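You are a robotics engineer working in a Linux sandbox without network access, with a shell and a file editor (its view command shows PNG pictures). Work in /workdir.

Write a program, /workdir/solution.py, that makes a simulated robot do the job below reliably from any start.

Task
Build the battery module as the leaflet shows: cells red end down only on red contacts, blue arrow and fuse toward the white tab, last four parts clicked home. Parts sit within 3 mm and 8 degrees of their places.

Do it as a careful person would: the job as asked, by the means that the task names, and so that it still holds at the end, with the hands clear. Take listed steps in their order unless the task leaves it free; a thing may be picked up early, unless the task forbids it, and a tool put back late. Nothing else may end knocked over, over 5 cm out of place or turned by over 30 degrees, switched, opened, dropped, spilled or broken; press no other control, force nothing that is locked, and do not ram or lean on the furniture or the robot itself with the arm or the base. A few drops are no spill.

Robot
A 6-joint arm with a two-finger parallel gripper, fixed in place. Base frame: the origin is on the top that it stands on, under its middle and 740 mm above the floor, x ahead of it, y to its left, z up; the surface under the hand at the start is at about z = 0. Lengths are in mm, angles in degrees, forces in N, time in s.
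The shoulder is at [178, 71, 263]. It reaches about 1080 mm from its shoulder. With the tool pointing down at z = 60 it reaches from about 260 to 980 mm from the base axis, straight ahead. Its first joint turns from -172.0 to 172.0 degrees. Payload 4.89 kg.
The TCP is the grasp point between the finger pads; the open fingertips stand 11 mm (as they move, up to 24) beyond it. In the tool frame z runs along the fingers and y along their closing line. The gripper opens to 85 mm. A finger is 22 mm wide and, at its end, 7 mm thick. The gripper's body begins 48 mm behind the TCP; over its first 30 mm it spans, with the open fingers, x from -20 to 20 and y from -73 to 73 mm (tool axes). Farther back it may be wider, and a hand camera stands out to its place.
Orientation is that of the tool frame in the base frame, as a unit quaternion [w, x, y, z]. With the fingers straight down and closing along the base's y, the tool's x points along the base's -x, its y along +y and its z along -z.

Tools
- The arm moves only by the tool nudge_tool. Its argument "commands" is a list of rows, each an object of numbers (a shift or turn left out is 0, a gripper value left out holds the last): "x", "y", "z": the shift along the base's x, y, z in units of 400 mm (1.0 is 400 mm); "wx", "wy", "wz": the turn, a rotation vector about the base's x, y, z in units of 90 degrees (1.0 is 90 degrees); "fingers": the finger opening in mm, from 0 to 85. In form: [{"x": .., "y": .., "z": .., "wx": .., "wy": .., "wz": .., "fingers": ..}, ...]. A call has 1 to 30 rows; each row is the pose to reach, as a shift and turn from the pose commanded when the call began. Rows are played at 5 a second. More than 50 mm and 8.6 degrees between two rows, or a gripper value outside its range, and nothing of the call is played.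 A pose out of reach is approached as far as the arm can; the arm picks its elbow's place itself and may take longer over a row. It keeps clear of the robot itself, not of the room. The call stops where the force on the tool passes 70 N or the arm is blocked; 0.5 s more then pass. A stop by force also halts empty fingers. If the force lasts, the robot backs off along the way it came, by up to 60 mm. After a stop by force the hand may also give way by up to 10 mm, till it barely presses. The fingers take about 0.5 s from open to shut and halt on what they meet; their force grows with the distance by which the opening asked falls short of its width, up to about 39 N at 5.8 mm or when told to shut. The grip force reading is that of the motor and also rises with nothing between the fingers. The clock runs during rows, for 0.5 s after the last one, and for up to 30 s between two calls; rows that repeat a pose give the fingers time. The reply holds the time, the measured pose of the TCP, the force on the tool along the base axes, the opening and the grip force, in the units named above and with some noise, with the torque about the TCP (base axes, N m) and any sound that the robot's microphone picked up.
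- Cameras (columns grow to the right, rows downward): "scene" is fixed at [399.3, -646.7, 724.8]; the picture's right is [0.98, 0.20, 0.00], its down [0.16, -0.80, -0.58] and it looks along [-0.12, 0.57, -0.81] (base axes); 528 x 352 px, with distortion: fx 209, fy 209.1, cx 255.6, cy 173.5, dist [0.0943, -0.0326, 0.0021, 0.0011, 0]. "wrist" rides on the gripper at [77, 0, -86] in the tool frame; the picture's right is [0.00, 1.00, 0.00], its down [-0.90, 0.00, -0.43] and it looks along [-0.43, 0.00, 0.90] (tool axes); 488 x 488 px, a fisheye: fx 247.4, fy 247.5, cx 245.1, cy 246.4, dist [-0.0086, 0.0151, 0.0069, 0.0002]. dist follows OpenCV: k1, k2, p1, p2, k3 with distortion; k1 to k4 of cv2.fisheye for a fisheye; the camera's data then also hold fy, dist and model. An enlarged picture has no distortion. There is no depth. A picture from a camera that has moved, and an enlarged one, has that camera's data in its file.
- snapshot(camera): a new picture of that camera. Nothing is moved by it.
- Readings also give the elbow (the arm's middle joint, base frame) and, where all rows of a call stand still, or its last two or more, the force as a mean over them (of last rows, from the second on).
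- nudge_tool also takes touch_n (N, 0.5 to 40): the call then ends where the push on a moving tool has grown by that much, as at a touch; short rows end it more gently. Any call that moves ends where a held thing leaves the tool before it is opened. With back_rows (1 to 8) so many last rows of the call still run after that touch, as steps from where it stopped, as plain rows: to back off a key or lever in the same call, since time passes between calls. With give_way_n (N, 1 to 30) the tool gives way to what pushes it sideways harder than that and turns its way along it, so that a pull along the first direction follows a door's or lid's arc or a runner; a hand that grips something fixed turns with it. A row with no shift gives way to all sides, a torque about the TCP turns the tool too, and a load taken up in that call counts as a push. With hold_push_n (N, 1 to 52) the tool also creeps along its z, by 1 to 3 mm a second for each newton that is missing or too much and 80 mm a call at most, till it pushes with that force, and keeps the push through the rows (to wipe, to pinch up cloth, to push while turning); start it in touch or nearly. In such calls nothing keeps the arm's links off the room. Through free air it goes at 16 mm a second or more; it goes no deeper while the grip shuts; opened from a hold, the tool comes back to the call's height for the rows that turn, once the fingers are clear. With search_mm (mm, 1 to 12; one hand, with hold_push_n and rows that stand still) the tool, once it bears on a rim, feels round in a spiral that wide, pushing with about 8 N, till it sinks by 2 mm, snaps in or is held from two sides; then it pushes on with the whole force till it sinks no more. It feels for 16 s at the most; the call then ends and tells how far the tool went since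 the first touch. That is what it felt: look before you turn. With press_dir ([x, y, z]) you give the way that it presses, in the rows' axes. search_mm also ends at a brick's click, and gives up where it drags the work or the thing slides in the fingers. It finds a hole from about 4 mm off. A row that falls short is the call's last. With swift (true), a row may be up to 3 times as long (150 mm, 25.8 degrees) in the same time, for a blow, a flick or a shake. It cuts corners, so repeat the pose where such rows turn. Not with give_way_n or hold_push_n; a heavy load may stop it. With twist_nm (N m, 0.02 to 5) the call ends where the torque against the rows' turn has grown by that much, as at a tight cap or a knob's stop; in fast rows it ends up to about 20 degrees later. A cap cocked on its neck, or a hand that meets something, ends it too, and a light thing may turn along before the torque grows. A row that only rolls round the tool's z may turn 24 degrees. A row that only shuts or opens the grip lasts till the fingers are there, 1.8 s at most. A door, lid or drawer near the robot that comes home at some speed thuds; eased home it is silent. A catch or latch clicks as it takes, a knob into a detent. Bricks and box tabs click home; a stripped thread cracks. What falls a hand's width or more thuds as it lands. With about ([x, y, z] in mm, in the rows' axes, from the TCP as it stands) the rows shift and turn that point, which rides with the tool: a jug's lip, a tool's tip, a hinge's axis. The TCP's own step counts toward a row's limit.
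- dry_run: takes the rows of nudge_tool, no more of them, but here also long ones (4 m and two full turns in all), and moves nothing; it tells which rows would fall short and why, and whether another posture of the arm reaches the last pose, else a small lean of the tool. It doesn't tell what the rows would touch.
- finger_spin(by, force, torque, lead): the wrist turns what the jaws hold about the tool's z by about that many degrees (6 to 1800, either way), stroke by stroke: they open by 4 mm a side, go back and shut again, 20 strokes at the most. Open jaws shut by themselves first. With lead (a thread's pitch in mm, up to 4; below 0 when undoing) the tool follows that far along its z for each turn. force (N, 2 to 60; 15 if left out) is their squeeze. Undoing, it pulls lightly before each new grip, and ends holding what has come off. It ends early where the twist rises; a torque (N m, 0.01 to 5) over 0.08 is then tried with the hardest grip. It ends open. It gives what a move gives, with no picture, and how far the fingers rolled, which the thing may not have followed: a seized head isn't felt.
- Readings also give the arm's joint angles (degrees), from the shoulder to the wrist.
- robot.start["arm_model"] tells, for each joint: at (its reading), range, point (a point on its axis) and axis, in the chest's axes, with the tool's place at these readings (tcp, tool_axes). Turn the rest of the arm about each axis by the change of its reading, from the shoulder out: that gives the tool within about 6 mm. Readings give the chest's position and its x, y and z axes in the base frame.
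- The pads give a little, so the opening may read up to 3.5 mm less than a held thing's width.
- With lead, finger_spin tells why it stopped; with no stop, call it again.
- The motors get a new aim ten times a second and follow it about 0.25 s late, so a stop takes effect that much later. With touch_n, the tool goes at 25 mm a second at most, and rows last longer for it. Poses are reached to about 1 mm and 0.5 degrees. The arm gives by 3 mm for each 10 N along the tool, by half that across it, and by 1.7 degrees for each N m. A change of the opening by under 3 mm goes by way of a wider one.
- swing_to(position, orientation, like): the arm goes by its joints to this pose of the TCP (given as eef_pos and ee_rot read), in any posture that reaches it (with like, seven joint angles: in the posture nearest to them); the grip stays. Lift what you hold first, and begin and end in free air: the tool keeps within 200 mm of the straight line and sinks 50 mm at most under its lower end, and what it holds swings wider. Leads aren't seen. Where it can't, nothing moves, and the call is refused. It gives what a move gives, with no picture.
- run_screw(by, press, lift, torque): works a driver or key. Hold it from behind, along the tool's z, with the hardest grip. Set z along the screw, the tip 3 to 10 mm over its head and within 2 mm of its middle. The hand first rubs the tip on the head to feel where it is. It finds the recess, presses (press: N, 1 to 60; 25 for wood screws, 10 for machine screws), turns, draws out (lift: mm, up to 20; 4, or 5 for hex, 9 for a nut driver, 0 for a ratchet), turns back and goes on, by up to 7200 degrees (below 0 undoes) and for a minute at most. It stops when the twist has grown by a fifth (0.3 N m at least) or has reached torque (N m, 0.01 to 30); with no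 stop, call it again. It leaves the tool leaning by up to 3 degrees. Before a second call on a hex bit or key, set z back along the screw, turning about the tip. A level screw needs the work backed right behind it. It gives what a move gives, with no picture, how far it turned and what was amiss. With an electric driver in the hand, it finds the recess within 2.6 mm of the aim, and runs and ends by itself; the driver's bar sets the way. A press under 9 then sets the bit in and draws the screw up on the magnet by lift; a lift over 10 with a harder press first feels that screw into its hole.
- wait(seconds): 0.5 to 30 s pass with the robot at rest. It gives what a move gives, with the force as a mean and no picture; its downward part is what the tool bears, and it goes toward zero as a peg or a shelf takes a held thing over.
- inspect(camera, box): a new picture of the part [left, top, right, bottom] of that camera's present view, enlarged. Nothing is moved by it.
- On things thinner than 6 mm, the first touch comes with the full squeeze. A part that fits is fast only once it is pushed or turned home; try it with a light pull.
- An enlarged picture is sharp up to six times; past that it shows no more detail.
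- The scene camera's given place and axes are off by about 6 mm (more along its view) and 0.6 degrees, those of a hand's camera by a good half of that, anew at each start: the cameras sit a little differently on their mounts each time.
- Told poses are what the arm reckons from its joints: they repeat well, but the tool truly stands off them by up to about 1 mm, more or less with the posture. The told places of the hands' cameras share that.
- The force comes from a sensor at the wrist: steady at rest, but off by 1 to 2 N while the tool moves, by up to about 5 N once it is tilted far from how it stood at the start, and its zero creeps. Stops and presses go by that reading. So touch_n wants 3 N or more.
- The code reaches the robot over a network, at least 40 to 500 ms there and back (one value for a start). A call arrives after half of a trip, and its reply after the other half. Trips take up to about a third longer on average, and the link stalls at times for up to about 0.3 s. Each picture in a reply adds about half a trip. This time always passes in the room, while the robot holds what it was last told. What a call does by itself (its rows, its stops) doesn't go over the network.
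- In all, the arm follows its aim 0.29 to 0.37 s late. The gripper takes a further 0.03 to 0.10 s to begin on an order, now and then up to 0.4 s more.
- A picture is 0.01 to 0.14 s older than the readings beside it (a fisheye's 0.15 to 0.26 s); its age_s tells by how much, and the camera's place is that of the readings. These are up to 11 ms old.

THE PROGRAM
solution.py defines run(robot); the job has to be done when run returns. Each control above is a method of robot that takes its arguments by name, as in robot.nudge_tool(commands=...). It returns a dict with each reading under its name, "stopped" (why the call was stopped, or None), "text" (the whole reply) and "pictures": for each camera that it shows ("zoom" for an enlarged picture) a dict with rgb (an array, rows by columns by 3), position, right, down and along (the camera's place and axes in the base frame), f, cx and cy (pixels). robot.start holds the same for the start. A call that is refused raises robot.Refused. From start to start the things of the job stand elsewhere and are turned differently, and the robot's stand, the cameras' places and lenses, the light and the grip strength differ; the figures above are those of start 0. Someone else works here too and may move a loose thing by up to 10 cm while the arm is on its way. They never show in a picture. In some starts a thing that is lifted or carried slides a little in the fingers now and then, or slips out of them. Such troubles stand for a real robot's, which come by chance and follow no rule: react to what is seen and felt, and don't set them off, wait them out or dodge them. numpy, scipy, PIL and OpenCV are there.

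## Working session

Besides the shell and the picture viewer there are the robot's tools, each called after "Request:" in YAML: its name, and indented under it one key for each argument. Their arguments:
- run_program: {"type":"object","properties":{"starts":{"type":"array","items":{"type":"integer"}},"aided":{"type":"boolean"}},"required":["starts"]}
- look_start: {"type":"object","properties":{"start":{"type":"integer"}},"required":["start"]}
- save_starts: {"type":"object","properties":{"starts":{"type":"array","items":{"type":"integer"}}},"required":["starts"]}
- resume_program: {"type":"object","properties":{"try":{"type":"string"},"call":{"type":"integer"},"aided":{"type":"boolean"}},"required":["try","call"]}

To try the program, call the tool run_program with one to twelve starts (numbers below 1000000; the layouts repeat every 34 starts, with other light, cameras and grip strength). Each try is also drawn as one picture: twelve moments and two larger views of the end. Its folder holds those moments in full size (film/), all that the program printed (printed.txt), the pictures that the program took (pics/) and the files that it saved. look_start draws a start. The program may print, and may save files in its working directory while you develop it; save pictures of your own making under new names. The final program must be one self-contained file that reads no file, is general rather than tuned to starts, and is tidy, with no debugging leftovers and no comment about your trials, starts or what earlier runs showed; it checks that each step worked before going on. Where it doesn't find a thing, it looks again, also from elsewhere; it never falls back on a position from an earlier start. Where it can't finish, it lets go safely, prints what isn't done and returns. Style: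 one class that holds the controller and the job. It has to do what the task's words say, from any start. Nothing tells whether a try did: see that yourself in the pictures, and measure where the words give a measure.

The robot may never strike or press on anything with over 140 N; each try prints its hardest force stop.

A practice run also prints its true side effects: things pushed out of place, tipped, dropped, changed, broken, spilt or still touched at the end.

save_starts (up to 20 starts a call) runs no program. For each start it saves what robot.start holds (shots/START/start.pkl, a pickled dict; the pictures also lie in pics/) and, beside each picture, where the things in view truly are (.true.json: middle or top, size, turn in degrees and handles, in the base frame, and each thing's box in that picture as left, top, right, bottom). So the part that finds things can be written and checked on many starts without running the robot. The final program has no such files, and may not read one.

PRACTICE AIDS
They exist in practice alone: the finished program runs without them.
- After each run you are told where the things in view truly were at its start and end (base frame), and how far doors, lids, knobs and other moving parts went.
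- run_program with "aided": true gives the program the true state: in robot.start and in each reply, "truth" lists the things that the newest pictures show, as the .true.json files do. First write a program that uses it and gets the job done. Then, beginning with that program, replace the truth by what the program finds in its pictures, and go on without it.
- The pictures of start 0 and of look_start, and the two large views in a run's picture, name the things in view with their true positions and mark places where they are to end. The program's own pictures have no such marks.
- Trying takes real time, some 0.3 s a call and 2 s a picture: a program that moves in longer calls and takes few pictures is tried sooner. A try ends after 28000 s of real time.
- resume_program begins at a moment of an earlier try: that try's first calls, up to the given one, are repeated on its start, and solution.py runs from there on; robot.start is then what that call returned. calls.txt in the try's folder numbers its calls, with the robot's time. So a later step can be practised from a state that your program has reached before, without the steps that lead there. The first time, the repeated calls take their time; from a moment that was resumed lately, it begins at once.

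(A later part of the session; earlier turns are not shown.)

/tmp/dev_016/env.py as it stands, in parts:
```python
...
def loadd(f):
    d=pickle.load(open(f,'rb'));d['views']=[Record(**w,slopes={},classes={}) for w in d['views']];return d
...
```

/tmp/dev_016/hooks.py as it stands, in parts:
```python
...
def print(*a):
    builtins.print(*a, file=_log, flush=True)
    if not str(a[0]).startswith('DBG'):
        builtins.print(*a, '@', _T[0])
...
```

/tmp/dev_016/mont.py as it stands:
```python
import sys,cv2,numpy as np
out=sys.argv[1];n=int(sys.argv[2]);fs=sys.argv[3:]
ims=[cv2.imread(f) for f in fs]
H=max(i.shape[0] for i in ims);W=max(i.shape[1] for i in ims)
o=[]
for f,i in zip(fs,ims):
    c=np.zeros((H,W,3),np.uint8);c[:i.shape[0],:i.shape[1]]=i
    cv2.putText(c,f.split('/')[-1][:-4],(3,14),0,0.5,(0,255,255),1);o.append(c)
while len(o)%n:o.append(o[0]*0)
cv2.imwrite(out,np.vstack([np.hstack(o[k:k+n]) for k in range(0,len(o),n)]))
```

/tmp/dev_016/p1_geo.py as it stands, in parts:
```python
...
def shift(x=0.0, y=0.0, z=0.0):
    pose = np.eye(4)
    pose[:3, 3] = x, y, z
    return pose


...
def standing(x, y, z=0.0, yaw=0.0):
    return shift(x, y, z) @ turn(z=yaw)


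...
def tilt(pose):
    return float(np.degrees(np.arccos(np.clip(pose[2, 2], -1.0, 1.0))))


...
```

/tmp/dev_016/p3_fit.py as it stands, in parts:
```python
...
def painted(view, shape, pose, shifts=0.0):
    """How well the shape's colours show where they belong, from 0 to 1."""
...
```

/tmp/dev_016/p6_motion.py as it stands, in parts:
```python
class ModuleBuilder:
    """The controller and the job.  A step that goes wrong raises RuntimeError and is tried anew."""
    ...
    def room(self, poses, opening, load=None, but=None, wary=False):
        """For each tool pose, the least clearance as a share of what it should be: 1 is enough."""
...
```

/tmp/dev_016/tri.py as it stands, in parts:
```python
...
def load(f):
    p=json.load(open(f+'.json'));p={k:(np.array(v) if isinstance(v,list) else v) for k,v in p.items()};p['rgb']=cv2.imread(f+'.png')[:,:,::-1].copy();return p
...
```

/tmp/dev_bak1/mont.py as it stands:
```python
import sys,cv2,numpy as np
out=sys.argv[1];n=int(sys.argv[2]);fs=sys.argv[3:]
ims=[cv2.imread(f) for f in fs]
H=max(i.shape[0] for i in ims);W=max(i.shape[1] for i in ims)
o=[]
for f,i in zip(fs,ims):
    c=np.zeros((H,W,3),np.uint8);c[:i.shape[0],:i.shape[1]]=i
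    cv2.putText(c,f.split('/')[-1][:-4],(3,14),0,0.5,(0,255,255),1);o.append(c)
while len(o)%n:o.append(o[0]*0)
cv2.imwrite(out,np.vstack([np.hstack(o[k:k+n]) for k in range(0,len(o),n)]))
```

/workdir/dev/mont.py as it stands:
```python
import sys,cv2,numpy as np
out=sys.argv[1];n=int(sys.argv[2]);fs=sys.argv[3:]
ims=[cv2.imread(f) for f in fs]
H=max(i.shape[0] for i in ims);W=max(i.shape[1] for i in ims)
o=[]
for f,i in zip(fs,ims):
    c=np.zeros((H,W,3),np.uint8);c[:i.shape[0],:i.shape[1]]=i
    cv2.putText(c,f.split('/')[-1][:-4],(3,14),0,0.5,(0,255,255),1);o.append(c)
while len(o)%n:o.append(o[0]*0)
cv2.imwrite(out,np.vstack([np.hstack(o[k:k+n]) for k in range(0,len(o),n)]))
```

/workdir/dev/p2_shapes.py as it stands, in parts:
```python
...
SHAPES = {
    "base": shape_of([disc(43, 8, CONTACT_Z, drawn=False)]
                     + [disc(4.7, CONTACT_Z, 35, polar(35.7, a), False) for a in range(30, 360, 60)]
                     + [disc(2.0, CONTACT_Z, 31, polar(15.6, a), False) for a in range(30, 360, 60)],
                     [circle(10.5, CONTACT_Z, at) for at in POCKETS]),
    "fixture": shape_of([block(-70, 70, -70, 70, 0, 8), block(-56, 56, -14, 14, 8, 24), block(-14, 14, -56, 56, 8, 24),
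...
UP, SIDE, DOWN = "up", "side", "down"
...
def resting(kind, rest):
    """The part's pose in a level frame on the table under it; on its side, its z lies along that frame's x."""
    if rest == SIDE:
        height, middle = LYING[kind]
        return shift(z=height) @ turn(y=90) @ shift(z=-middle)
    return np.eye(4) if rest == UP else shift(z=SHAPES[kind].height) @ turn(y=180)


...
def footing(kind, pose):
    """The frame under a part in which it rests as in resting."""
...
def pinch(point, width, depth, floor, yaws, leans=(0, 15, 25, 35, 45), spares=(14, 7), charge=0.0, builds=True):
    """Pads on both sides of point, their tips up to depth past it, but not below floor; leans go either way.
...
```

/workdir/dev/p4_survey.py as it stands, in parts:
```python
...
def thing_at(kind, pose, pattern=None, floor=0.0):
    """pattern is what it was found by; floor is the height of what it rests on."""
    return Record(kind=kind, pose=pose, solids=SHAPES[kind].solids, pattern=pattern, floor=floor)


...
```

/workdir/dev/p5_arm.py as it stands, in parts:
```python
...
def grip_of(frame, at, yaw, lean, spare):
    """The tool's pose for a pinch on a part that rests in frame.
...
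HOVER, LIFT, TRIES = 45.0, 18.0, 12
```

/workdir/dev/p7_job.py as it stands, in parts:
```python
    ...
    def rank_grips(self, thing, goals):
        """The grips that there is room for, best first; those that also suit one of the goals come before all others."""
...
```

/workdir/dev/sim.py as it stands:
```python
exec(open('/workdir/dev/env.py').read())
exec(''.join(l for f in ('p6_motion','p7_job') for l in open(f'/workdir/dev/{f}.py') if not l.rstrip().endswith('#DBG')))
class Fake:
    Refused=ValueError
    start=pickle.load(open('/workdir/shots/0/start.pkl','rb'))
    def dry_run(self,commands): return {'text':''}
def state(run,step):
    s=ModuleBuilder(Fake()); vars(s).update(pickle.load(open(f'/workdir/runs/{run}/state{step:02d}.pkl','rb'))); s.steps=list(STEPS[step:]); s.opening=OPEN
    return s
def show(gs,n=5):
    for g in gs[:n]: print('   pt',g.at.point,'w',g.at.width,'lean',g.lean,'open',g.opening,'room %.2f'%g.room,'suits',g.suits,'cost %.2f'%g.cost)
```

View /workdir/dev/m.png

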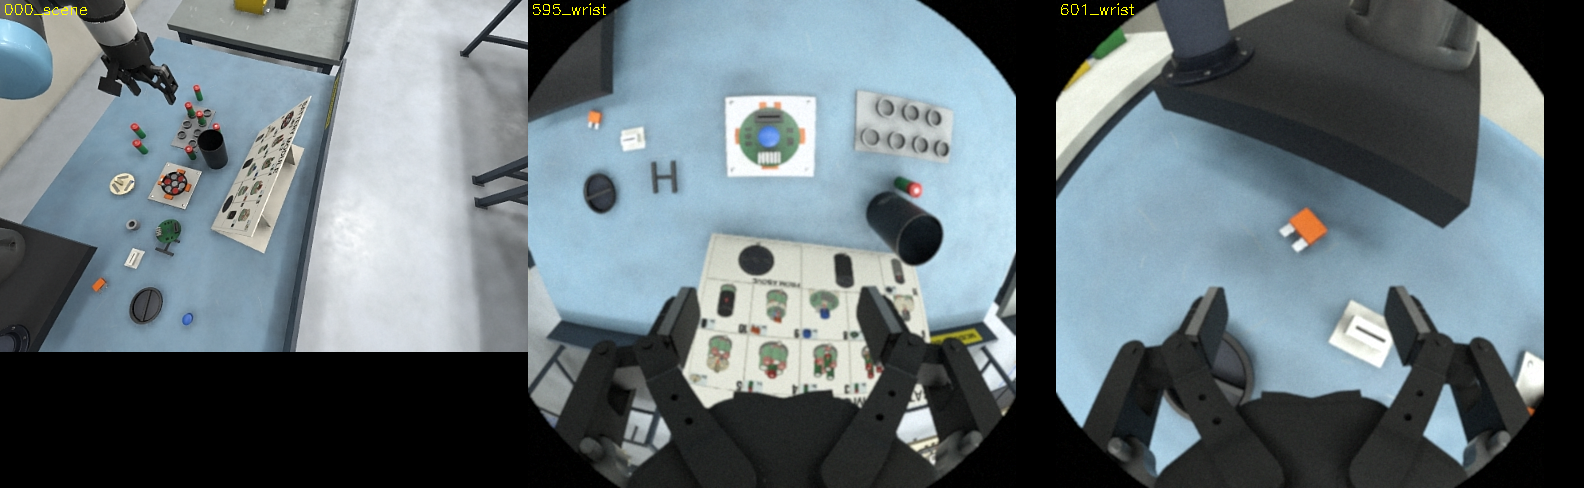

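```bash
cd /workdir; python3 - <<'EOF'
import pickle,json,numpy as np
for s in (0,14,27,11):
    d=pickle.load(open(f'shots/{s}/start.pkl','rb'))
    print(s,d.keys() if s==0 else '')
    print(d['eef_pos'], [ (k,v) for k,v in d.items() if 'chest' in k or 'elbow' in k])
    if s in(0,14): print(d['arm_model'])
    print({k:v for k,v in d['pictures']['scene'].items() if k!='rgb'})
EOF
cat dev/data.py; ls runs | head -100 | tr '\n' ' '
```

```text
0 dict_keys(['stopped', 'text', 'time', 'eef_pos', 'ee_rot', 'wrist_force', 'wrist_torque', 'finger_gap', 'gripper_force', 'joint angles', 'elbow', 'chest position', 'chest axes', 'pictures', 'arm_model'])
[382.8, -276.6, 310.7] [('elbow', [31.9, 59.9, 683.0]), ('chest position', [-0.0, 0.1, 262.9]), ('chest axes', [[1.0, 0.0, 0.0], [0.0, 1.0, 0.0], [0.0, 0.0, 1.0]])]
{'at': [-58.97, -8.98, 0.0, 118.35, 109.36, 90.0, -58.95], 'range': [[-170.0, 170.0], [-95.0, 112.0], [0.0, 0.0], [2.0, 164.0], [-66.0, 273.0], [-170.0, 170.0], [-175.0, 175.0]], 'point': [[60.0, 0.0, 0.0], [178.2, 71.1, 0.0], [178.2, 71.1, 0.0], [31.8, 60.4, 419.8], [222.5, -256.4, 289.8], [331.3, -191.0, 289.8], [382.8, -276.6, 189.8]], 'axis': [[0.0, 0.0, 1.0], [0.8569, 0.5156, 0.0], [0.0, 0.0, 0.0], [0.8569, 0.5156, 0.0], [-0.8569, -0.5156, 0.0], [-0.5156, 0.8569, 0.0003], [-0.0002, 0.0002, -1.0]], 'slides': [False, False, False, False, False, False, False], 'tcp': [382.8, -276.6, 47.7], 'tool_axes': [[-1.0, 0.0003, 0.0002], [0.0003, 1.0, 0.0002], [-0.0002, 0.0002, -1.0]]}
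{'position': array([ 399.3, -646.7,  724.8]), 'right': array([0.9796, 0.2008, 0.    ]), 'down': array([ 0.1635, -0.7979, -0.5802]), 'along': array([-0.1165,  0.5684, -0.8144]), 'f': 209.0, 'cx': 255.6, 'cy': 173.5, 'fy': 209.1, 'dist': array([ 0.0943, -0.0326,  0.0021,  0.0011,  0.    ]), 'model': 'radial', 'age_s': 0.098}
14 
[524.8, -306.8, 316.1] [('elbow', [112.1, -45.8, 682.0]), ('chest position', [-0.2, 0.0, 263.0]), ('chest axes', [[1.0, 0.0, 0.0], [0.0, 1.0, 0.0], [0.0, 0.0, 1.0]])]
{'at': [-47.38, 9.33, 0.0, 99.18, 108.5, 89.95, -47.38], 'range': [[-170.0, 170.0], [-95.0, 112.0], [0.0, 0.0], [2.0, 164.0], [-66.0, 273.0], [-170.0, 170.0], [-175.0, 175.0]], 'point': [[60.0, 0.0, 0.0], [161.5, 93.4, 0.0], [161.5, 93.4, 0.0], [111.8, -45.9, 419.4], [363.5, -319.5, 295.0], [457.0, -233.5, 295.0], [524.7, -307.0, 195.0]], 'axis': [[0.0, 0.0, 1.0], [0.7358, 0.6771, 0.0], [0.0, 0.0, 0.0], [0.7358, 0.6771, 0.0], [-0.7358, -0.6771, 0.0], [-0.6771, 0.7359, 0.0001], [0.0006, 0.0006, -1.0]], 'slides': [False, False, False, False, False, False, False], 'tcp': [524.8, -306.9, 52.9], 'tool_axes': [[-1.0, -0.0001, -0.0006], [-0.0001, 1.0, 0.0006], [0.0006, 0.0006, -1.0]]}
{'position': array([ 223.9, -648.9,  720.3]), 'right': array([ 0.2973, -0.9548,  0.    ]), 'down': array([-0.8745, -0.2723, -0.4013]), 'along': array([ 0.3831,  0.1193, -0.916 ]), 'f': 213.3, 'cx': 255.6, 'cy': 173.5, 'fy': 213.4, 'dist': array([ 0.0943, -0.0326,  0.0021,  0.0011,  0.    ]), 'model': 'radial', 'age_s': 0.119}
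27 
[568.3, -21.1, 334.5] [('elbow', [75.9, 2.0, 688.1]), ('chest position', [-0.0, 0.0, 262.9]), ('chest axes', [[1.0, 0.0, 0.0], [0.0, 1.0, 0.0], [0.0, 0.0, 1.0]])]
{'position': array([398.6, 495.4, 566.3]), 'right': array([-0.9535,  0.3013,  0.    ]), 'down': array([ 0.168 ,  0.5316, -0.8302]), 'along': array([-0.2501, -0.7916, -0.5575]), 'f': 224.9, 'cx': 255.6, 'cy': 173.5, 'fy': 225.0, 'dist': array([ 0.0943, -0.0326,  0.0021,  0.0011,  0.    ]), 'model': 'radial', 'age_s': 0.077}
11 
[473.8, -148.7, 326.0] [('elbow', [19.9, 39.1, 684.0]), ('chest position', [0.2, 0.0, 263.0]), ('chest axes', [[1.0, 0.0, 0.0], [0.0, 1.0, 0.0], [0.0, 0.0, 1.0]])]
{'position': array([398.7, 644.7, 567.4]), 'right': array([-0.9716,  0.2368,  0.    ]), 'down': array([ 0.0843,  0.3457, -0.9345]), 'along': array([-0.2213, -0.908 , -0.3559]), 'f': 246.8, 'cx': 255.6, 'cy': 173.5, 'fy': 247.0, 'dist': array([ 0.0943, -0.0326,  0.0021,  0.0011,  0.    ]), 'model': 'radial', 'age_s': 0.037}
def truth_of(d):
    T={}
    out=[]
    for r in [d['start']]+d['out']:
        for t in r['truth']:
            if not any(o['name']==t['name'] and np.hypot(*(np.array(o['centre'][:2])-t['centre'][:2]))<5 for o in out): out.append(t)
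    return out
def datasets():
    D={}
    for f in sorted(glob.glob('/workdir/runs/01[01]_start*/survey.pkl')):
        s=int(f.split('start')[1].split('/')[0]); d=pickle.load(open(f,'rb')); d['T']=truth_of(d); D[s]=d
    return D
def pic(r): return list(r['pictures'].values())[0]
002_start1 004_start8 005_start0 006_start0 007_start0 008_start100 008_start101 009_start9 010_start35 010_start48 011_start37 011_start39 011_start40 011_start45 011_start50 011_start51 011_start55 011_start56 011_start58 011_start61 011_start64 011_start66 012_start0 013_start0 014_start0 015_start0 016_start103 016_start105 016_start107 016_start108 016_start113 016_start116 016_start118 016_start119 016_start123 016_start124 016_start129 016_start132 
```

```bash
cd /workdir; grep -E 'STEP|built|Trouble|stock|locate cell' runs/016_start116/log.txt | cut -c1-190 | head -70; python3 - <<'EOF'
import json
for f in ('scene','wrist'):
  t=json.load(open(f'shots/14/pics/000_{f}.true.json'))['things']
  print([(x['centre'],x['tilt']) for x in t if 'green' in x['name']])
EOF
```

```text
DBG stock [('rest', 206, -375, 0.79)] missing {}
DBG stock [] missing {}
DBG STEP 0 cell t 33.4
DBG 1 t41 locate cell 0.92 [ 522.1 -324.9   32.4] tilt 0.0 [0.92, 0.55] | true-est [0.9 1.9 0.6] tilt 0 yaw 153.0
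DBG 2 t44 locate cell 0.91 [ 521.9 -324.9   32.4] tilt 0.0 [0.91, 0.3] | true-est [1.1 1.9 0.6] tilt 0 yaw 153.0
DBG 4 t66 built cell 0.91 [ 375.1 -298.8   48.3] tilt 0.1 [-0.5 -0.7 -0.1] [0.1 0.  0.3] | true-est [0.9 1.8 0.7] tilt 0 yaw 147.0
DBG STEP 1 cell t 65.7
DBG 5 t68 locate cell 0.92 [ 492.2 -141.1   32.4] tilt 0.0 [0.92, 0.58] | true-est [0.8 2.1 0.6] tilt 0 yaw 95.0
DBG 6 t71 locate cell 0.92 [ 492.2 -141.1   32.4] tilt 0.0 [0.92, 0.48] | true-est [0.8 2.1 0.6] tilt 0 yaw 95.0
Trouble: the cell has left the fingers.
DBG stock [] missing {}
DBG STEP 1 cell t 96.1
DBG 7 t102 built cell 0.31 [ 399.5 -341.4   48.3] tilt 1.1 [-0.1 -2.8 -0.1] [ 0.2  1.  -0. ] | true-est [-23.5  44.4   0.7] tilt 0 yaw 147.0
DBG 8 t108 built cell 0.31 [ 399.1 -341.4   49. ] tilt 0.2 [ 0.2 -3.   0.6] [-0.1 -0.2 -0. ] | true-est [-23.1  44.4  -0. ] tilt 0 yaw 147.0
Trouble: the cell does not sit in its place.
DBG stock [] missing {}
DBG STEP 1 cell t 120.0
DBG 9 t129 locate cell 0.87 [ 700.8 -248.6   38.4] tilt 0.0 [0.77, 0.87] | true-est [1.2 1.6 0.6] tilt 0 yaw -148.0
DBG 10 t132 locate cell 0.89 [ 700.8 -248.4   38.4] tilt 0.0 [0.68, 0.89] | true-est [1.2 1.4 0.6] tilt 0 yaw -148.0
DBG 12 t155 built cell 0.91 [ 399.1 -338.7   48. ] tilt 0.3 [ 0.1 -0.4 -0.4] [-0.3 -0.1 -0.2] | true-est [0.9 1.7 1. ] tilt 0 yaw -177.0
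DBG STEP 2 cell t 154.9
DBG 13 t158 locate cell 0.91 [ 643.1 -383.    32.4] tilt 0.0 [0.91, 0.56] | true-est [0.9 1.  0.6] tilt 0 yaw -24.0
DBG 14 t163 locate cell 0.00 [ 643.1 -383.    32.4] tilt 0.0 [0.0, 0.0] | true-est [0.9 1.  0.6] tilt 0 yaw -24.0
Trouble: the cell is not where it was seen.
DBG stock [('rest', 204, -372, 0.84)] missing {}
DBG STEP 2 cell t 175.9
DBG 15 t184 locate cell 0.89 [ 674.8 -304.4   38.4] tilt 0.0 [0.68, 0.89] | true-est [1.2 1.4 0.6] tilt 0 yaw 143.0
DBG 16 t188 locate cell 0.92 [ 674.7 -304.4   38.4] tilt 0.0 [0.63, 0.92] | true-est [1.3 1.4 0.6] tilt 0 yaw 143.0
DBG 18 t210 built cell 0.88 [ 421.9 -298.6   47.9] tilt 0.3 [-0.3 -0.8 -0.5] [-0.1 -0.3  0.2] | true-est [1.1 1.6 1.1] tilt 0 yaw 158.0
DBG STEP 3 cell t 210.2
DBG 19 t213 locate cell 0.84 [ 509.4 -169.2   13. ] tilt 90.0 [0.84] | true-est [1.6 1.2 0. ] tilt 90 yaw 124.0
DBG 20 t216 locate cell 0.83 [ 509.5 -169.3   13. ] tilt 90.0 [0.83] | true-est [1.5 1.3 0. ] tilt 90 yaw 124.0
DBG 23 t254 locate cell 0.93 [ 668.8 -101.6   32.4] tilt 180.0 [0.93, 0.61] 
DBG 24 t256 locate cell 0.93 [ 668.9 -101.4   32.4] tilt 180.0 [0.93, 0.69] 
Trouble: the cell has left the fingers.
DBG stock [] missing {}
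DBG STEP 3 cell t 278.4
DBG 25 t286 built cell 0.42 [ 399.8 -283.4   48.3] tilt 178.4 [ 1.7  0.7 -0.1] [ 0.7  1.4 -0.1] | true-est [ 23.2 -13.6   0.7] tilt 0 yaw 158.0
DBG STEP 4 cell t 285.6
DBG 26 t288 locate cell 0.87 [ 450.3 -177.6   13. ] tilt 90.0 [0.87] | true-est [0.7 0.6 0. ] tilt 90 yaw -179.0
DBG 27 t290 locate cell 0.85 [ 450.4 -177.6   13. ] tilt 90.0 [0.85] | true-est [0.6 0.6 0. ] tilt 90 yaw -179.0
DBG 30 t329 locate cell 0.93 [ 669.2 -101.5   32.4] tilt 180.0 [0.93, 0.67] | true-est [0.8 1.5 0.6] tilt 180 yaw 102.0
DBG 31 t332 locate cell 0.93 [ 669.1 -101.4   32.4] tilt 180.0 [0.93, 0.71] | true-est [0.9 1.4 0.6] tilt 180 yaw 102.0
DBG 33 t355 built cell 0.95 [ 376.3 -325.    48.8] tilt 179.6 [0.6 0.2 0.4] [-0.4  0.   0.4] | true-est [ 0.7  1.  -0.8] tilt 180 yaw 58.0
DBG STEP 5 cell t 354.8
DBG 34 t358 locate cell 0.94 [ 643.4 -382.7   32.4] tilt 0.0 [0.94, 0.56] | true-est [0.6 0.7 0.6] tilt 0 yaw -24.0
DBG 35 t364 locate cell 0.86 [ 643.4 -382.8   32.4] tilt 0.0 [0.86, 0.44] | true-est [0.6 0.8 0.6] tilt 0 yaw -24.0
Trouble: the cell is not where it was seen.
DBG stock [] missing {}
DBG STEP 5 cell t 376.5
DBG 36 t384 locate cell 0.93 [ 553.2 -100.1   32.4] tilt 0.0 [0.93, 0.55] | true-est [0.8 1.1 0.6] tilt 0 yaw -22.0
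DBG 37 t386 locate cell 0.91 [ 553.1 -100.    32.4] tilt 0.0 [0.91, 0.55] | true-est [0.9 1.  0.6] tilt 0 yaw -22.0
DBG 41 t439 locate cell 0.93 [ 489.2 -162.3   32.4] tilt 180.0 [0.93, 0.6] 
DBG 42 t442 locate cell 0.92 [ 489.1 -162.2   32.4] tilt 180.0 [0.92, 0.64] 
DBG 44 t464 built cell 0.78 [ 422.  -325.2   48.5] tilt 179.6 [-0.4 -0.1  0.1] [-0.4  0.   0. ] | true-est [ 1.   1.2 -0.5] tilt 180 yaw 132.0
DBG STEP 6 cell t 464.2
DBG 45 t468 locate cell 0.93 [ 797.2 -241.9   32.4] tilt 0.0 [0.93, 0.55] | true-est [0.8 0.9 0.6] tilt 0 yaw 157.0
DBG 46 t470 locate cell 0.92 [ 797.1 -241.9   32.4] tilt 0.0 [0.92, 0.46] | true-est [0.9 0.9 0.6] tilt 0 yaw 157.0
DBG 48 t494 built cell 0.87 [ 399.  -311.4   48.7] tilt 0.4 [ 0.2 -0.1  0.3] [-0.3 -0.2 -0.2] | true-est [ 1.   1.4 -0.7] tilt 0 yaw 132.0
DBG STEP 7 bus plate t 494.2
DBG 52 t528 built bus plate 0.82 [ 398.8 -311.3   98.7] tilt 0.3 [-0.1  0.   0.4] [-0.2 -0.2  0.3] | true-est [1.2 1.3 1.3] tilt 0 yaw -180.0
DBG STEP 8 sleeve t 527.5
DBG 56 t555 built sleeve 0.70 [ 399.2 -312.4   97.8] tilt 0.1 [ 0.2 -0.9 -0.1] [-0.   0.1 -0. ] | true-est [0.8 1.4 0.2] tilt 0 yaw 66.0
DBG STEP 9 board t 555.4
DBG 60 t587 built board 0.86 [ 399.1 -314.2  120.5] tilt 0.1 [ 0.1 -2.5 -0.2] [-0.1  0.   0.8] | true-est [0.9 1.2 0.5] tilt 0 yaw -179.0
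DBG STEP 10 cap t 586.7
DBG 67 t650 built cap 0.96 [ 398.9 -314.3  123.6] tilt 0.7 [-0.2  0.   1.7] [0.7 0.  0.1] | true-est [ 1.1  2.3 -0.6] tilt 0 yaw 72.0
DBG STEP 11 fuse t 650.5
Trouble: there is no clear way.
DBG stock [('rest', 204, -375, 0.84)] missing {}
[([798.0, -241.0, 33.0], 0), ([676.0, -303.0, 39.0], 0), ([644.0, -382.0, 33.0], 0), ([523.0, -323.0, 33.0], 0), ([702.0, -247.0, 39.0], 0), ([554.0, -99.0, 33.0], 0), ([493.0, -139.0, 33.0], 0)]
[([798.0, -241.0, 33.0], 0), ([676.0, -303.0, 39.0], 0), ([644.0, -382.0, 33.0], 0), ([523.0, -323.0, 33.0], 0), ([702.0, -247.0, 39.0], 0), ([554.0, -99.0, 33.0], 0), ([493.0, -139.0, 33.0], 0)]
```

```bash
cd /workdir; cat > /tmp/a.py <<'EOF'
exec(open('/workdir/dev/env.py').read())
import re,collections
R=collections.defaultdict(list)
for d in sorted(glob.glob('/workdir/runs/016*')):
    for l in open(d+'/log.txt'):
        m=re.match(r'DBG (\d+) t\d+ (built|in hand) ([a-z ]+) (\d\.\d+)',l)
        if m:
            D=loadd(f'{d}/d{int(m[1]):03d}.pkl')
            p=painted(D['views'][-1],SHAPES[m[3]],D['pose'])
            R[m[2],m[3]+(' down' if tilt(D['pose'])>135 else '')].append((float(m[4]),round(float(p),2),d[-3:],int(m[1])))
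for k,v in sorted(R.items()):
    print(k,len(v),'low support',sorted(v)[:7]); print('      low paint',sorted(v,key=lambda x:x[1])[:5])
EOF
python3 /tmp/a.py
```

```text
('built', 'board') 9 low support [(0.83, 0.0, '107', 58), (0.84, 0.0, '118', 63), (0.84, 0.0, '123', 60), (0.84, 0.0, '124', 57), (0.86, 1.0, '116', 60), (0.86, 1.0, '119', 76), (0.86, 1.0, '129', 62)]
      low paint [(0.87, 0.0, '103', 64), (0.83, 0.0, '107', 58), (0.84, 0.0, '118', 63), (0.84, 0.0, '123', 60), (0.84, 0.0, '124', 57)]
('built', 'bus plate') 9 low support [(0.82, 1.0, '116', 52), (0.83, 1.0, '124', 49), (0.84, 1.0, '103', 53), (0.84, 1.0, '129', 51), (0.85, 1.0, '119', 68), (0.85, 1.0, '132', 49), (0.86, 1.0, '118', 52)]
      low paint [(0.84, 1.0, '103', 53), (0.87, 1.0, '107', 47), (0.82, 1.0, '116', 52), (0.86, 1.0, '118', 52), (0.85, 1.0, '119', 68)]
('built', 'cap') 9 low support [(0.92, 0.69, '129', 69), (0.92, 0.71, '103', 68), (0.93, 0.67, '132', 64), (0.93, 0.76, '124', 61), (0.94, 0.64, '119', 80), (0.94, 0.82, '118', 67), (0.95, 0.63, '107', 62)]
      low paint [(0.95, 0.63, '107', 62), (0.94, 0.64, '119', 80), (0.93, 0.67, '132', 64), (0.92, 0.69, '129', 69), (0.92, 0.71, '103', 68)]
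('built', 'case') 6 low support [(0.71, 1.0, '103', 76), (0.71, 1.0, '124', 71), (0.72, 1.0, '119', 96), (0.75, 1.0, '107', 70), (0.76, 1.0, '129', 80), (0.78, 1.0, '132', 75)]
      low paint [(0.71, 1.0, '103', 76), (0.75, 1.0, '107', 70), (0.72, 1.0, '119', 96), (0.71, 1.0, '124', 71), (0.76, 1.0, '129', 80)]
('built', 'cell') 51 low support [(0.3, 0.0, '108', 12), (0.31, 0.03, '116', 7), (0.31, 0.14, '116', 8), (0.34, 0.13, '108', 11), (0.36, 0.04, '103', 4), (0.37, 0.06, '103', 3), (0.84, 0.42, '124', 45)]
      low paint [(0.3, 0.0, '108', 12), (0.31, 0.03, '116', 7), (0.36, 0.04, '103', 4), (0.37, 0.06, '103', 3), (0.34, 0.13, '108', 11)]
('built', 'cell down') 38 low support [(0.28, 0.55, '119', 42), (0.35, 0.47, '119', 43), (0.42, 0.5, '116', 25), (0.75, 0.56, '107', 39), (0.78, 0.51, '123', 38), (0.78, 0.59, '116', 44), (0.8, 0.5, '103', 43)]
      low paint [(0.93, 0.39, '108', 65), (0.92, 0.39, '123', 20), (0.87, 0.4, '124', 23), (0.87, 0.41, '107', 28), (0.85, 0.41, '119', 22)]
('built', 'fuse') 6 low support [(0.95, 1.0, '103', 72), (0.95, 1.0, '107', 66), (0.95, 1.0, '129', 76), (0.96, 1.0, '119', 92), (0.96, 1.0, '124', 65), (0.96, 1.0, '132', 68)]
      low paint [(0.95, 1.0, '103', 72), (0.95, 1.0, '107', 66), (0.96, 1.0, '119', 92), (0.96, 1.0, '124', 65), (0.95, 1.0, '129', 76)]
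('built', 'lid') 5 low support [(0.75, 1.0, '129', 84), (0.81, 1.0, '119', 100), (0.82, 1.0, '107', 74), (0.82, 1.0, '132', 79), (0.88, 1.0, '103', 83)]
      low paint [(0.88, 1.0, '103', 83), (0.82, 1.0, '107', 74), (0.81, 1.0, '119', 100), (0.75, 1.0, '129', 84), (0.82, 1.0, '132', 79)]
('built', 'sleeve') 9 low support [(0.67, 1.0, '124', 53), (0.68, 1.0, '132', 53), (0.7, 1.0, '116', 56), (0.76, 1.0, '119', 72), (0.79, 1.0, '107', 54), (0.8, 1.0, '103', 60), (0.8, 1.0, '123', 56)]
      low paint [(0.8, 1.0, '103', 60), (0.79, 1.0, '107', 54), (0.7, 1.0, '116', 56), (0.84, 1.0, '118', 56), (0.76, 1.0, '119', 72)]
('in hand', 'board') 10 low support [(0.7, 1.0, '124', 56), (0.72, 1.0, '103', 63), (0.72, 1.0, '129', 61), (0.73, 1.0, '118', 62), (0.73, 1.0, '132', 56), (0.74, 1.0, '107', 57), (0.74, 1.0, '118', 59)]
      low paint [(0.72, 1.0, '103', 63), (0.74, 1.0, '107', 57), (0.77, 1.0, '116', 59), (0.74, 1.0, '118', 59), (0.73, 1.0, '118', 62)]
('in hand', 'bus plate') 10 low support [(0.74, 1.0, '103', 52), (0.74, 1.0, '116', 51), (0.76, 1.0, '132', 48), (0.77, 1.0, '119', 67), (0.77, 1.0, '124', 48), (0.78, 1.0, '129', 50), (0.79, 1.0, '107', 46)]
      low paint [(0.74, 1.0, '103', 52), (0.79, 1.0, '107', 46), (0.74, 1.0, '116', 51), (0.82, 1.0, '118', 51), (0.77, 1.0, '119', 67)]
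('in hand', 'cap') 12 low support [(0.84, 0.51, '119', 79), (0.84, 0.55, '132', 63), (0.85, 0.63, '132', 60), (0.85, 0.77, '116', 63), (0.86, 0.91, '107', 61), (0.88, 0.8, '103', 67), (0.89, 0.41, '129', 68)]
      low paint [(0.89, 0.41, '129', 68), (0.84, 0.51, '119', 79), (0.84, 0.55, '132', 63), (0.85, 0.63, '132', 60), (0.85, 0.77, '116', 63)]
('in hand', 'case') 8 low support [(0.46, 1.0, '124', 69), (0.46, 1.0, '129', 79), (0.46, 1.0, '132', 74), (0.54, 1.0, '119', 95), (0.61, 1.0, '124', 70), (0.63, 1.0, '132', 71), (0.67, 1.0, '107', 69)]
      low paint [(0.68, 1.0, '103', 75), (0.67, 1.0, '107', 69), (0.54, 1.0, '119', 95), (0.46, 1.0, '124', 69), (0.61, 1.0, '124', 70)]
('in hand', 'cell') 132 low support [(0.46, 0.53, '118', 11), (0.6, 0.72, '118', 12), (0.84, 0.72, '113', 25), (0.84, 0.81, '129', 3), (0.84, 0.82, '108', 60), (0.85, 0.81, '129', 7), (0.85, 0.86, '107', 23)]
      low paint [(0.88, 0.44, '119', 60), (0.46, 0.53, '118', 11), (0.84, 0.72, '113', 25), (0.6, 0.72, '118', 12), (0.91, 0.75, '107', 42)]
('in hand', 'cell down') 76 low support [(0.65, 0.1, '124', 19), (0.73, 0.86, '113', 29), (0.74, 0.31, '108', 43), (0.74, 0.75, '116', 32), (0.75, 0.38, '105', 47), (0.75, 0.43, '118', 40), (0.75, 0.63, '119', 18)]
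      low paint [(0.65, 0.1, '124', 19), (0.8, 0.2, '124', 28), (0.89, 0.2, '129', 16), (0.88, 0.22, '108', 61), (0.94, 0.27, '124', 37)]
('in hand', 'fuse') 9 low support [(0.77, 0.0, '124', 64), (0.77, 0.61, '132', 67), (0.8, 0.6, '129', 75), (0.81, 0.65, '119', 83), (0.86, 0.43, '119', 91), (0.86, 0.78, '107', 65), (0.86, 0.96, '119', 88)]
      low paint [(0.77, 0.0, '124', 64), (0.86, 0.43, '119', 91), (0.8, 0.6, '129', 75), (0.77, 0.61, '132', 67), (0.81, 0.65, '119', 83)]
('in hand', 'lid') 6 low support [(0.43, 1.0, '103', 79), (0.82, 1.0, '129', 83), (0.84, 1.0, '103', 82), (0.84, 1.0, '107', 73), (0.88, 1.0, '119', 99), (0.9, 1.0, '132', 78)]
      low paint [(0.43, 1.0, '103', 79), (0.84, 1.0, '103', 82), (0.84, 1.0, '107', 73), (0.88, 1.0, '119', 99), (0.82, 1.0, '129', 83)]
('in hand', 'sleeve') 13 low support [(0.58, 1.0, '129', 57), (0.59, 1.0, '124', 52), (0.6, 1.0, '119', 71), (0.62, 1.0, '129', 54), (0.63, 1.0, '118', 55), (0.65, 1.0, '107', 53), (0.65, 1.0, '132', 52)]
      low paint [(0.76, 1.0, '103', 56), (0.72, 1.0, '103', 59), (0.71, 1.0, '107', 50), (0.65, 1.0, '107', 53), (0.66, 1.0, '116', 55)]
```

```bash
cd /workdir; python3 dev/mont.py dev/m.png 4 runs/016_start103/d064.jpg runs/016_start107/d058.jpg runs/016_start116/d060.jpg runs/016_start116/d025.jpg runs/016_start116/d014.jpg runs/016_start116/d035.jpg runs/016_start118/d011.jpg runs/016_start103/d006.jpg; grep -E '^DBG (5|6) ' runs/016_start103/log.txt
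```

```text
DBG 5 t142 locate cell 0.92 [ 281.  -746.7   32.4] tilt 0.0 [0.92, 0.57] | true-est [1.  0.7 0.6] tilt 0 yaw 31.0
DBG 6 t146 locate cell 0.84 [ 281.  -746.7   32.4] tilt 0.0 [0.84, 0.45] | true-est [1.  0.7 0.6] tilt 0 yaw 31.0
```

View /workdir/dev/m.png

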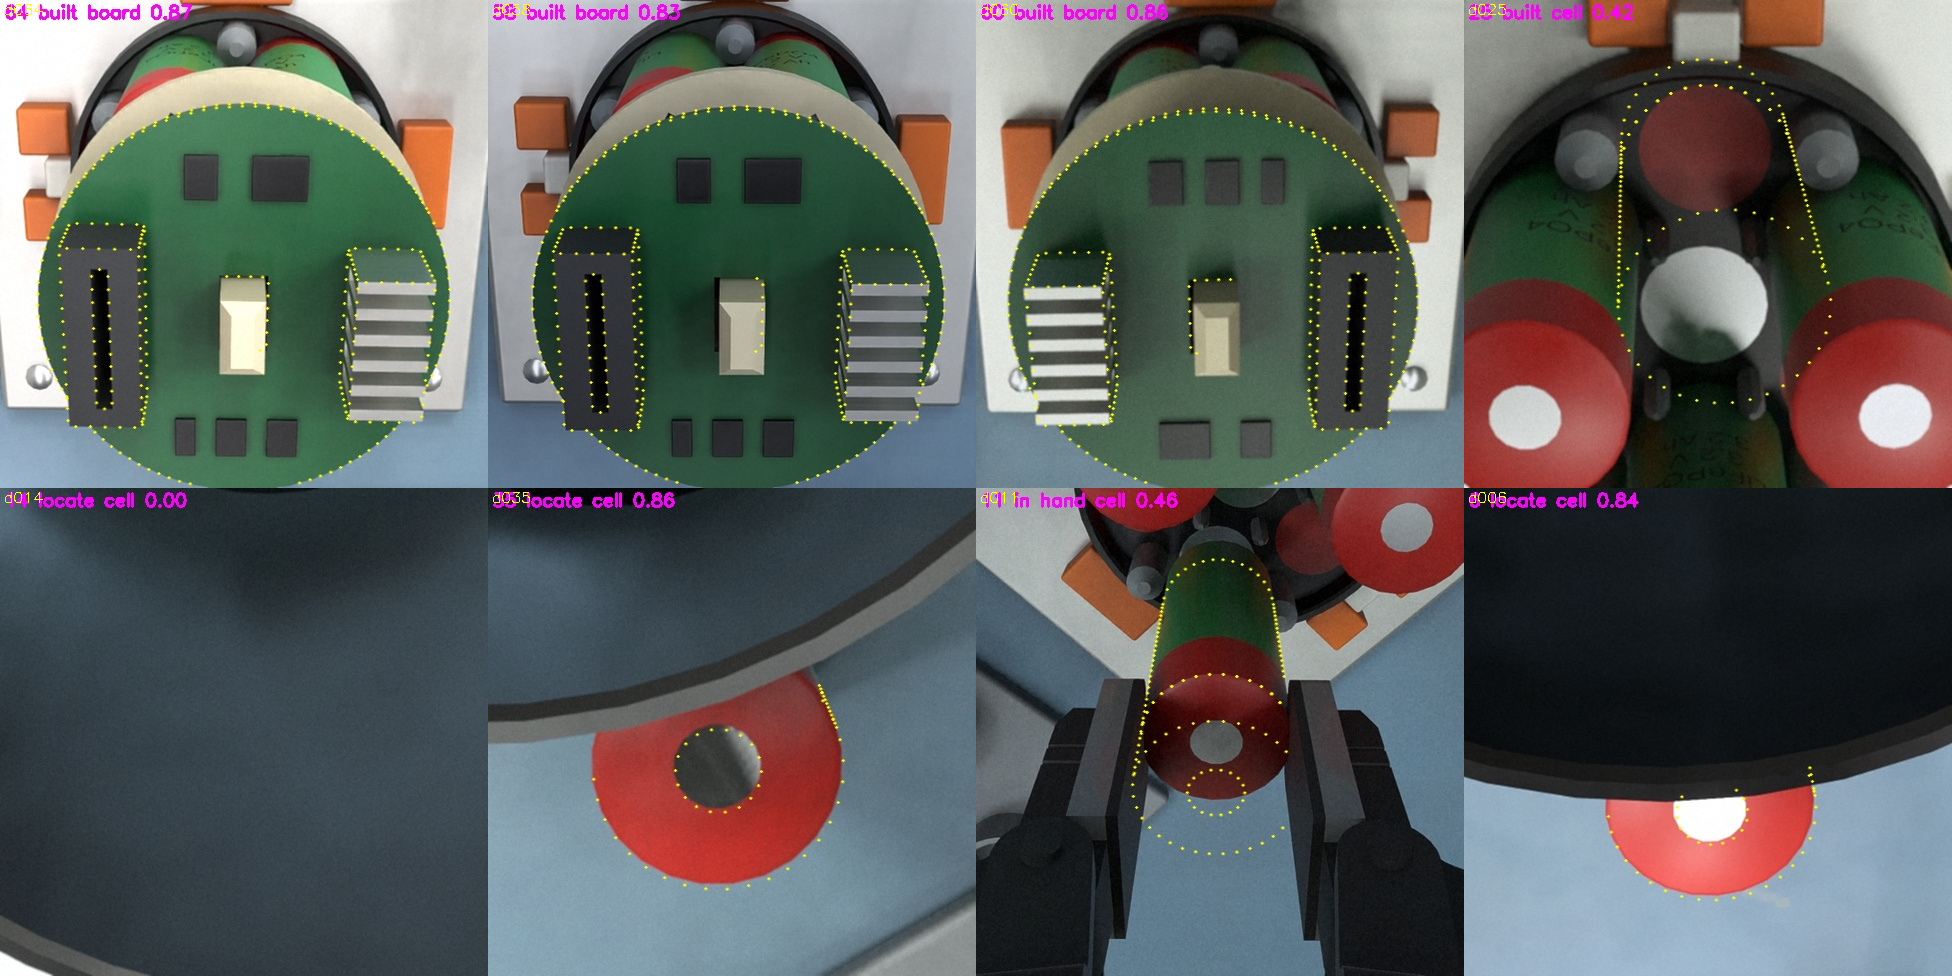

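```bash
cd /workdir; cat >> dev/sim.py <<'EOF'
NAMES={'bus plate':'bus plate','spacer sleeve':'sleeve','guard board':'board','retainer cap':'cap','orange fuse':'fuse','module case':'case','module lid':'lid','green battery cell':'cell','cell rack':'rack','board rest':'rest','fuse block':'fuse block'}
def layout(n):
    al={}
    for f in ('scene','wrist'):
        for x in json.load(open(f'/workdir/shots/{n}/pics/000_{f}.true.json'))['things']: al[x['name'],tuple(x['centre'])]=x
    s=ModuleBuilder(Fake()); s.things=[]
    for x in al.values():
        c=x['centre']
        if x['name']=='contact base': s.base=standing(*c[:2],0,x['yaw']-90)@shift(-3.5); s.fixed=[thing_at('fixture',s.base)]
        elif x['name'] in NAMES:
            k=NAMES[x['name']]
            if x['tilt']>45:
                p=standing(*c[:2],0,x['yaw']-90*(k=='fuse'))@resting(k,SIDE)
                if k=='fuse': p=p@shift(z=6)
            else: p=standing(*c[:2],x['foot_top_z'][0] if k=='cell' else 0,x['yaw']-90*(k!='rack'))
            s.things.append(thing_at(k,p)); s.things[-1].true=x
    return s
EOF
cat > /tmp/a.py <<'EOF'
exec(open('/workdir/dev/sim.py').read())
for n in range(34):
    s=layout(n); out=[]
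    if n==0: print([(t.kind,t.true['yaw'],t.true['tilt']) for t in s.things])
    for k in ('cell','bus plate','sleeve','board','cap','fuse','case','lid'):
        for t in [t for t in s.things if t.kind==k]:
            g=s.rank_grips(t,[]); r=max([x.room for x in g],default=-1)
            if r<1.5: out.append(f"{k} {t.true['centre'][:2]} {t.true['yaw']} {t.true['tilt']} room {r:.1f} n{len(g)}")
        s.things=[t for t in s.things if t.kind!=k]
    print(n,out)
EOF
python3 /tmp/a.py | grep -v '\[\]$'
```

```text
[('cell', 20.0, 0), ('cell', 153.0, 0), ('cell', -110.0, 0), ('cell', -34.0, 0), ('cell', -138.0, 0), ('cell', -115.0, 0), ('cell', -92.0, 0), ('bus plate', -65.0, 0), ('sleeve', 22.0, 0), ('board', 107.0, 0), ('cap', 162.0, 0), ('fuse', 128.0, 90), ('case', -93.0, 0), ('lid', -84.0, 0), ('rest', 180.0, 0)]
1 ['sleeve [-12.0, -263.0] 44.0 0 room 1.4 n18']
14 ['fuse [55.0, -241.0] 158.0 90 room -1.0 n0']
```

```bash
cd /workdir; cat > /tmp/a.py <<'EOF'
exec(open('/workdir/dev/sim.py').read())
s=state('016_start116',11); th=[t for t in s.things if t.kind=='fuse'][0]
th.pose=standing(53.6,-242.6,0,68)@resting('fuse',SIDE)
fr=footing('fuse',th.pose)
leans=(0,15,25,35,45,55,65)
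print(leans)
for yaw in range(0,360,15):
    row=[]
    for lean in leans:
        r=[]
        for y,l in((yaw,lean),(yaw+180,-lean)):
            g=grip_of(fr,pinch((0,0,4.5),29,4,1.2,()),y-68,l,14)
            r.append(s.room([g.pose,g.pose@shift(z=-HOVER),shift(z=10)@g.pose],43,but=th).min())
        row.append(max(r))
    print(yaw,np.round(row,1))
EOF
python3 /tmp/a.py
```

```text
(0, 15, 25, 35, 45, 55, 65)
0 [-9.  -9.  -9.  -9.  -4.1 -3.7 -1.9]
15 [-9.  -9.  -4.  -3.4 -3.3 -2.3 -1.7]
30 [-9.  -9.  -3.2 -3.  -2.3 -2.8 -2. ]
45 [-9.  -9.  -3.6 -3.6 -3.6 -4.2 -2.5]
60 [-9.  -2.1 -2.7 -2.3 -2.6 -3.  -1.7]
75 [-9.  -1.7 -1.6 -1.2 -1.6 -1.5 -1.5]
90 [-9.  -1.1 -0.7 -0.2 -0.5 -0.6 -2.2]
105 [-9.  -0.5  0.1  0.5  0.6 -0.3 -1.2]
120 [-9.  -0.   0.8  1.1  1.5  0.6 -1.2]
135 [-9.  -9.  -0.5  0.3  1.  -0.3 -1.5]
150 [-9.  -9.  -2.3 -1.6 -1.1 -0.9 -2.7]
165 [-9.  -9.  -9.  -3.4 -3.3 -2.3 -1.3]
180 [-9.  -9.  -9.  -9.  -4.1 -2.3 -1.7]
195 [-9.  -9.  -9.  -9.  -9.  -9.  -3.5]
210 [-9. -9. -9. -9. -9. -9. -9.]
225 [-9. -9. -9. -9. -9. -9. -9.]
240 [-9. -9. -9. -9. -9. -9. -9.]
255 [-9. -9. -9. -9. -9. -9. -9.]
270 [-9. -9. -9. -9. -9. -9. -9.]
285 [-9. -9. -9. -9. -9. -9. -9.]
300 [-9. -9. -9. -9. -9. -9. -9.]
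315 [-9. -9. -9. -9. -9. -9. -9.]
330 [-9. -9. -9. -9. -9. -9. -9.]
345 [-9.  -9.  -9.  -9.  -9.  -4.4 -4.4]
```

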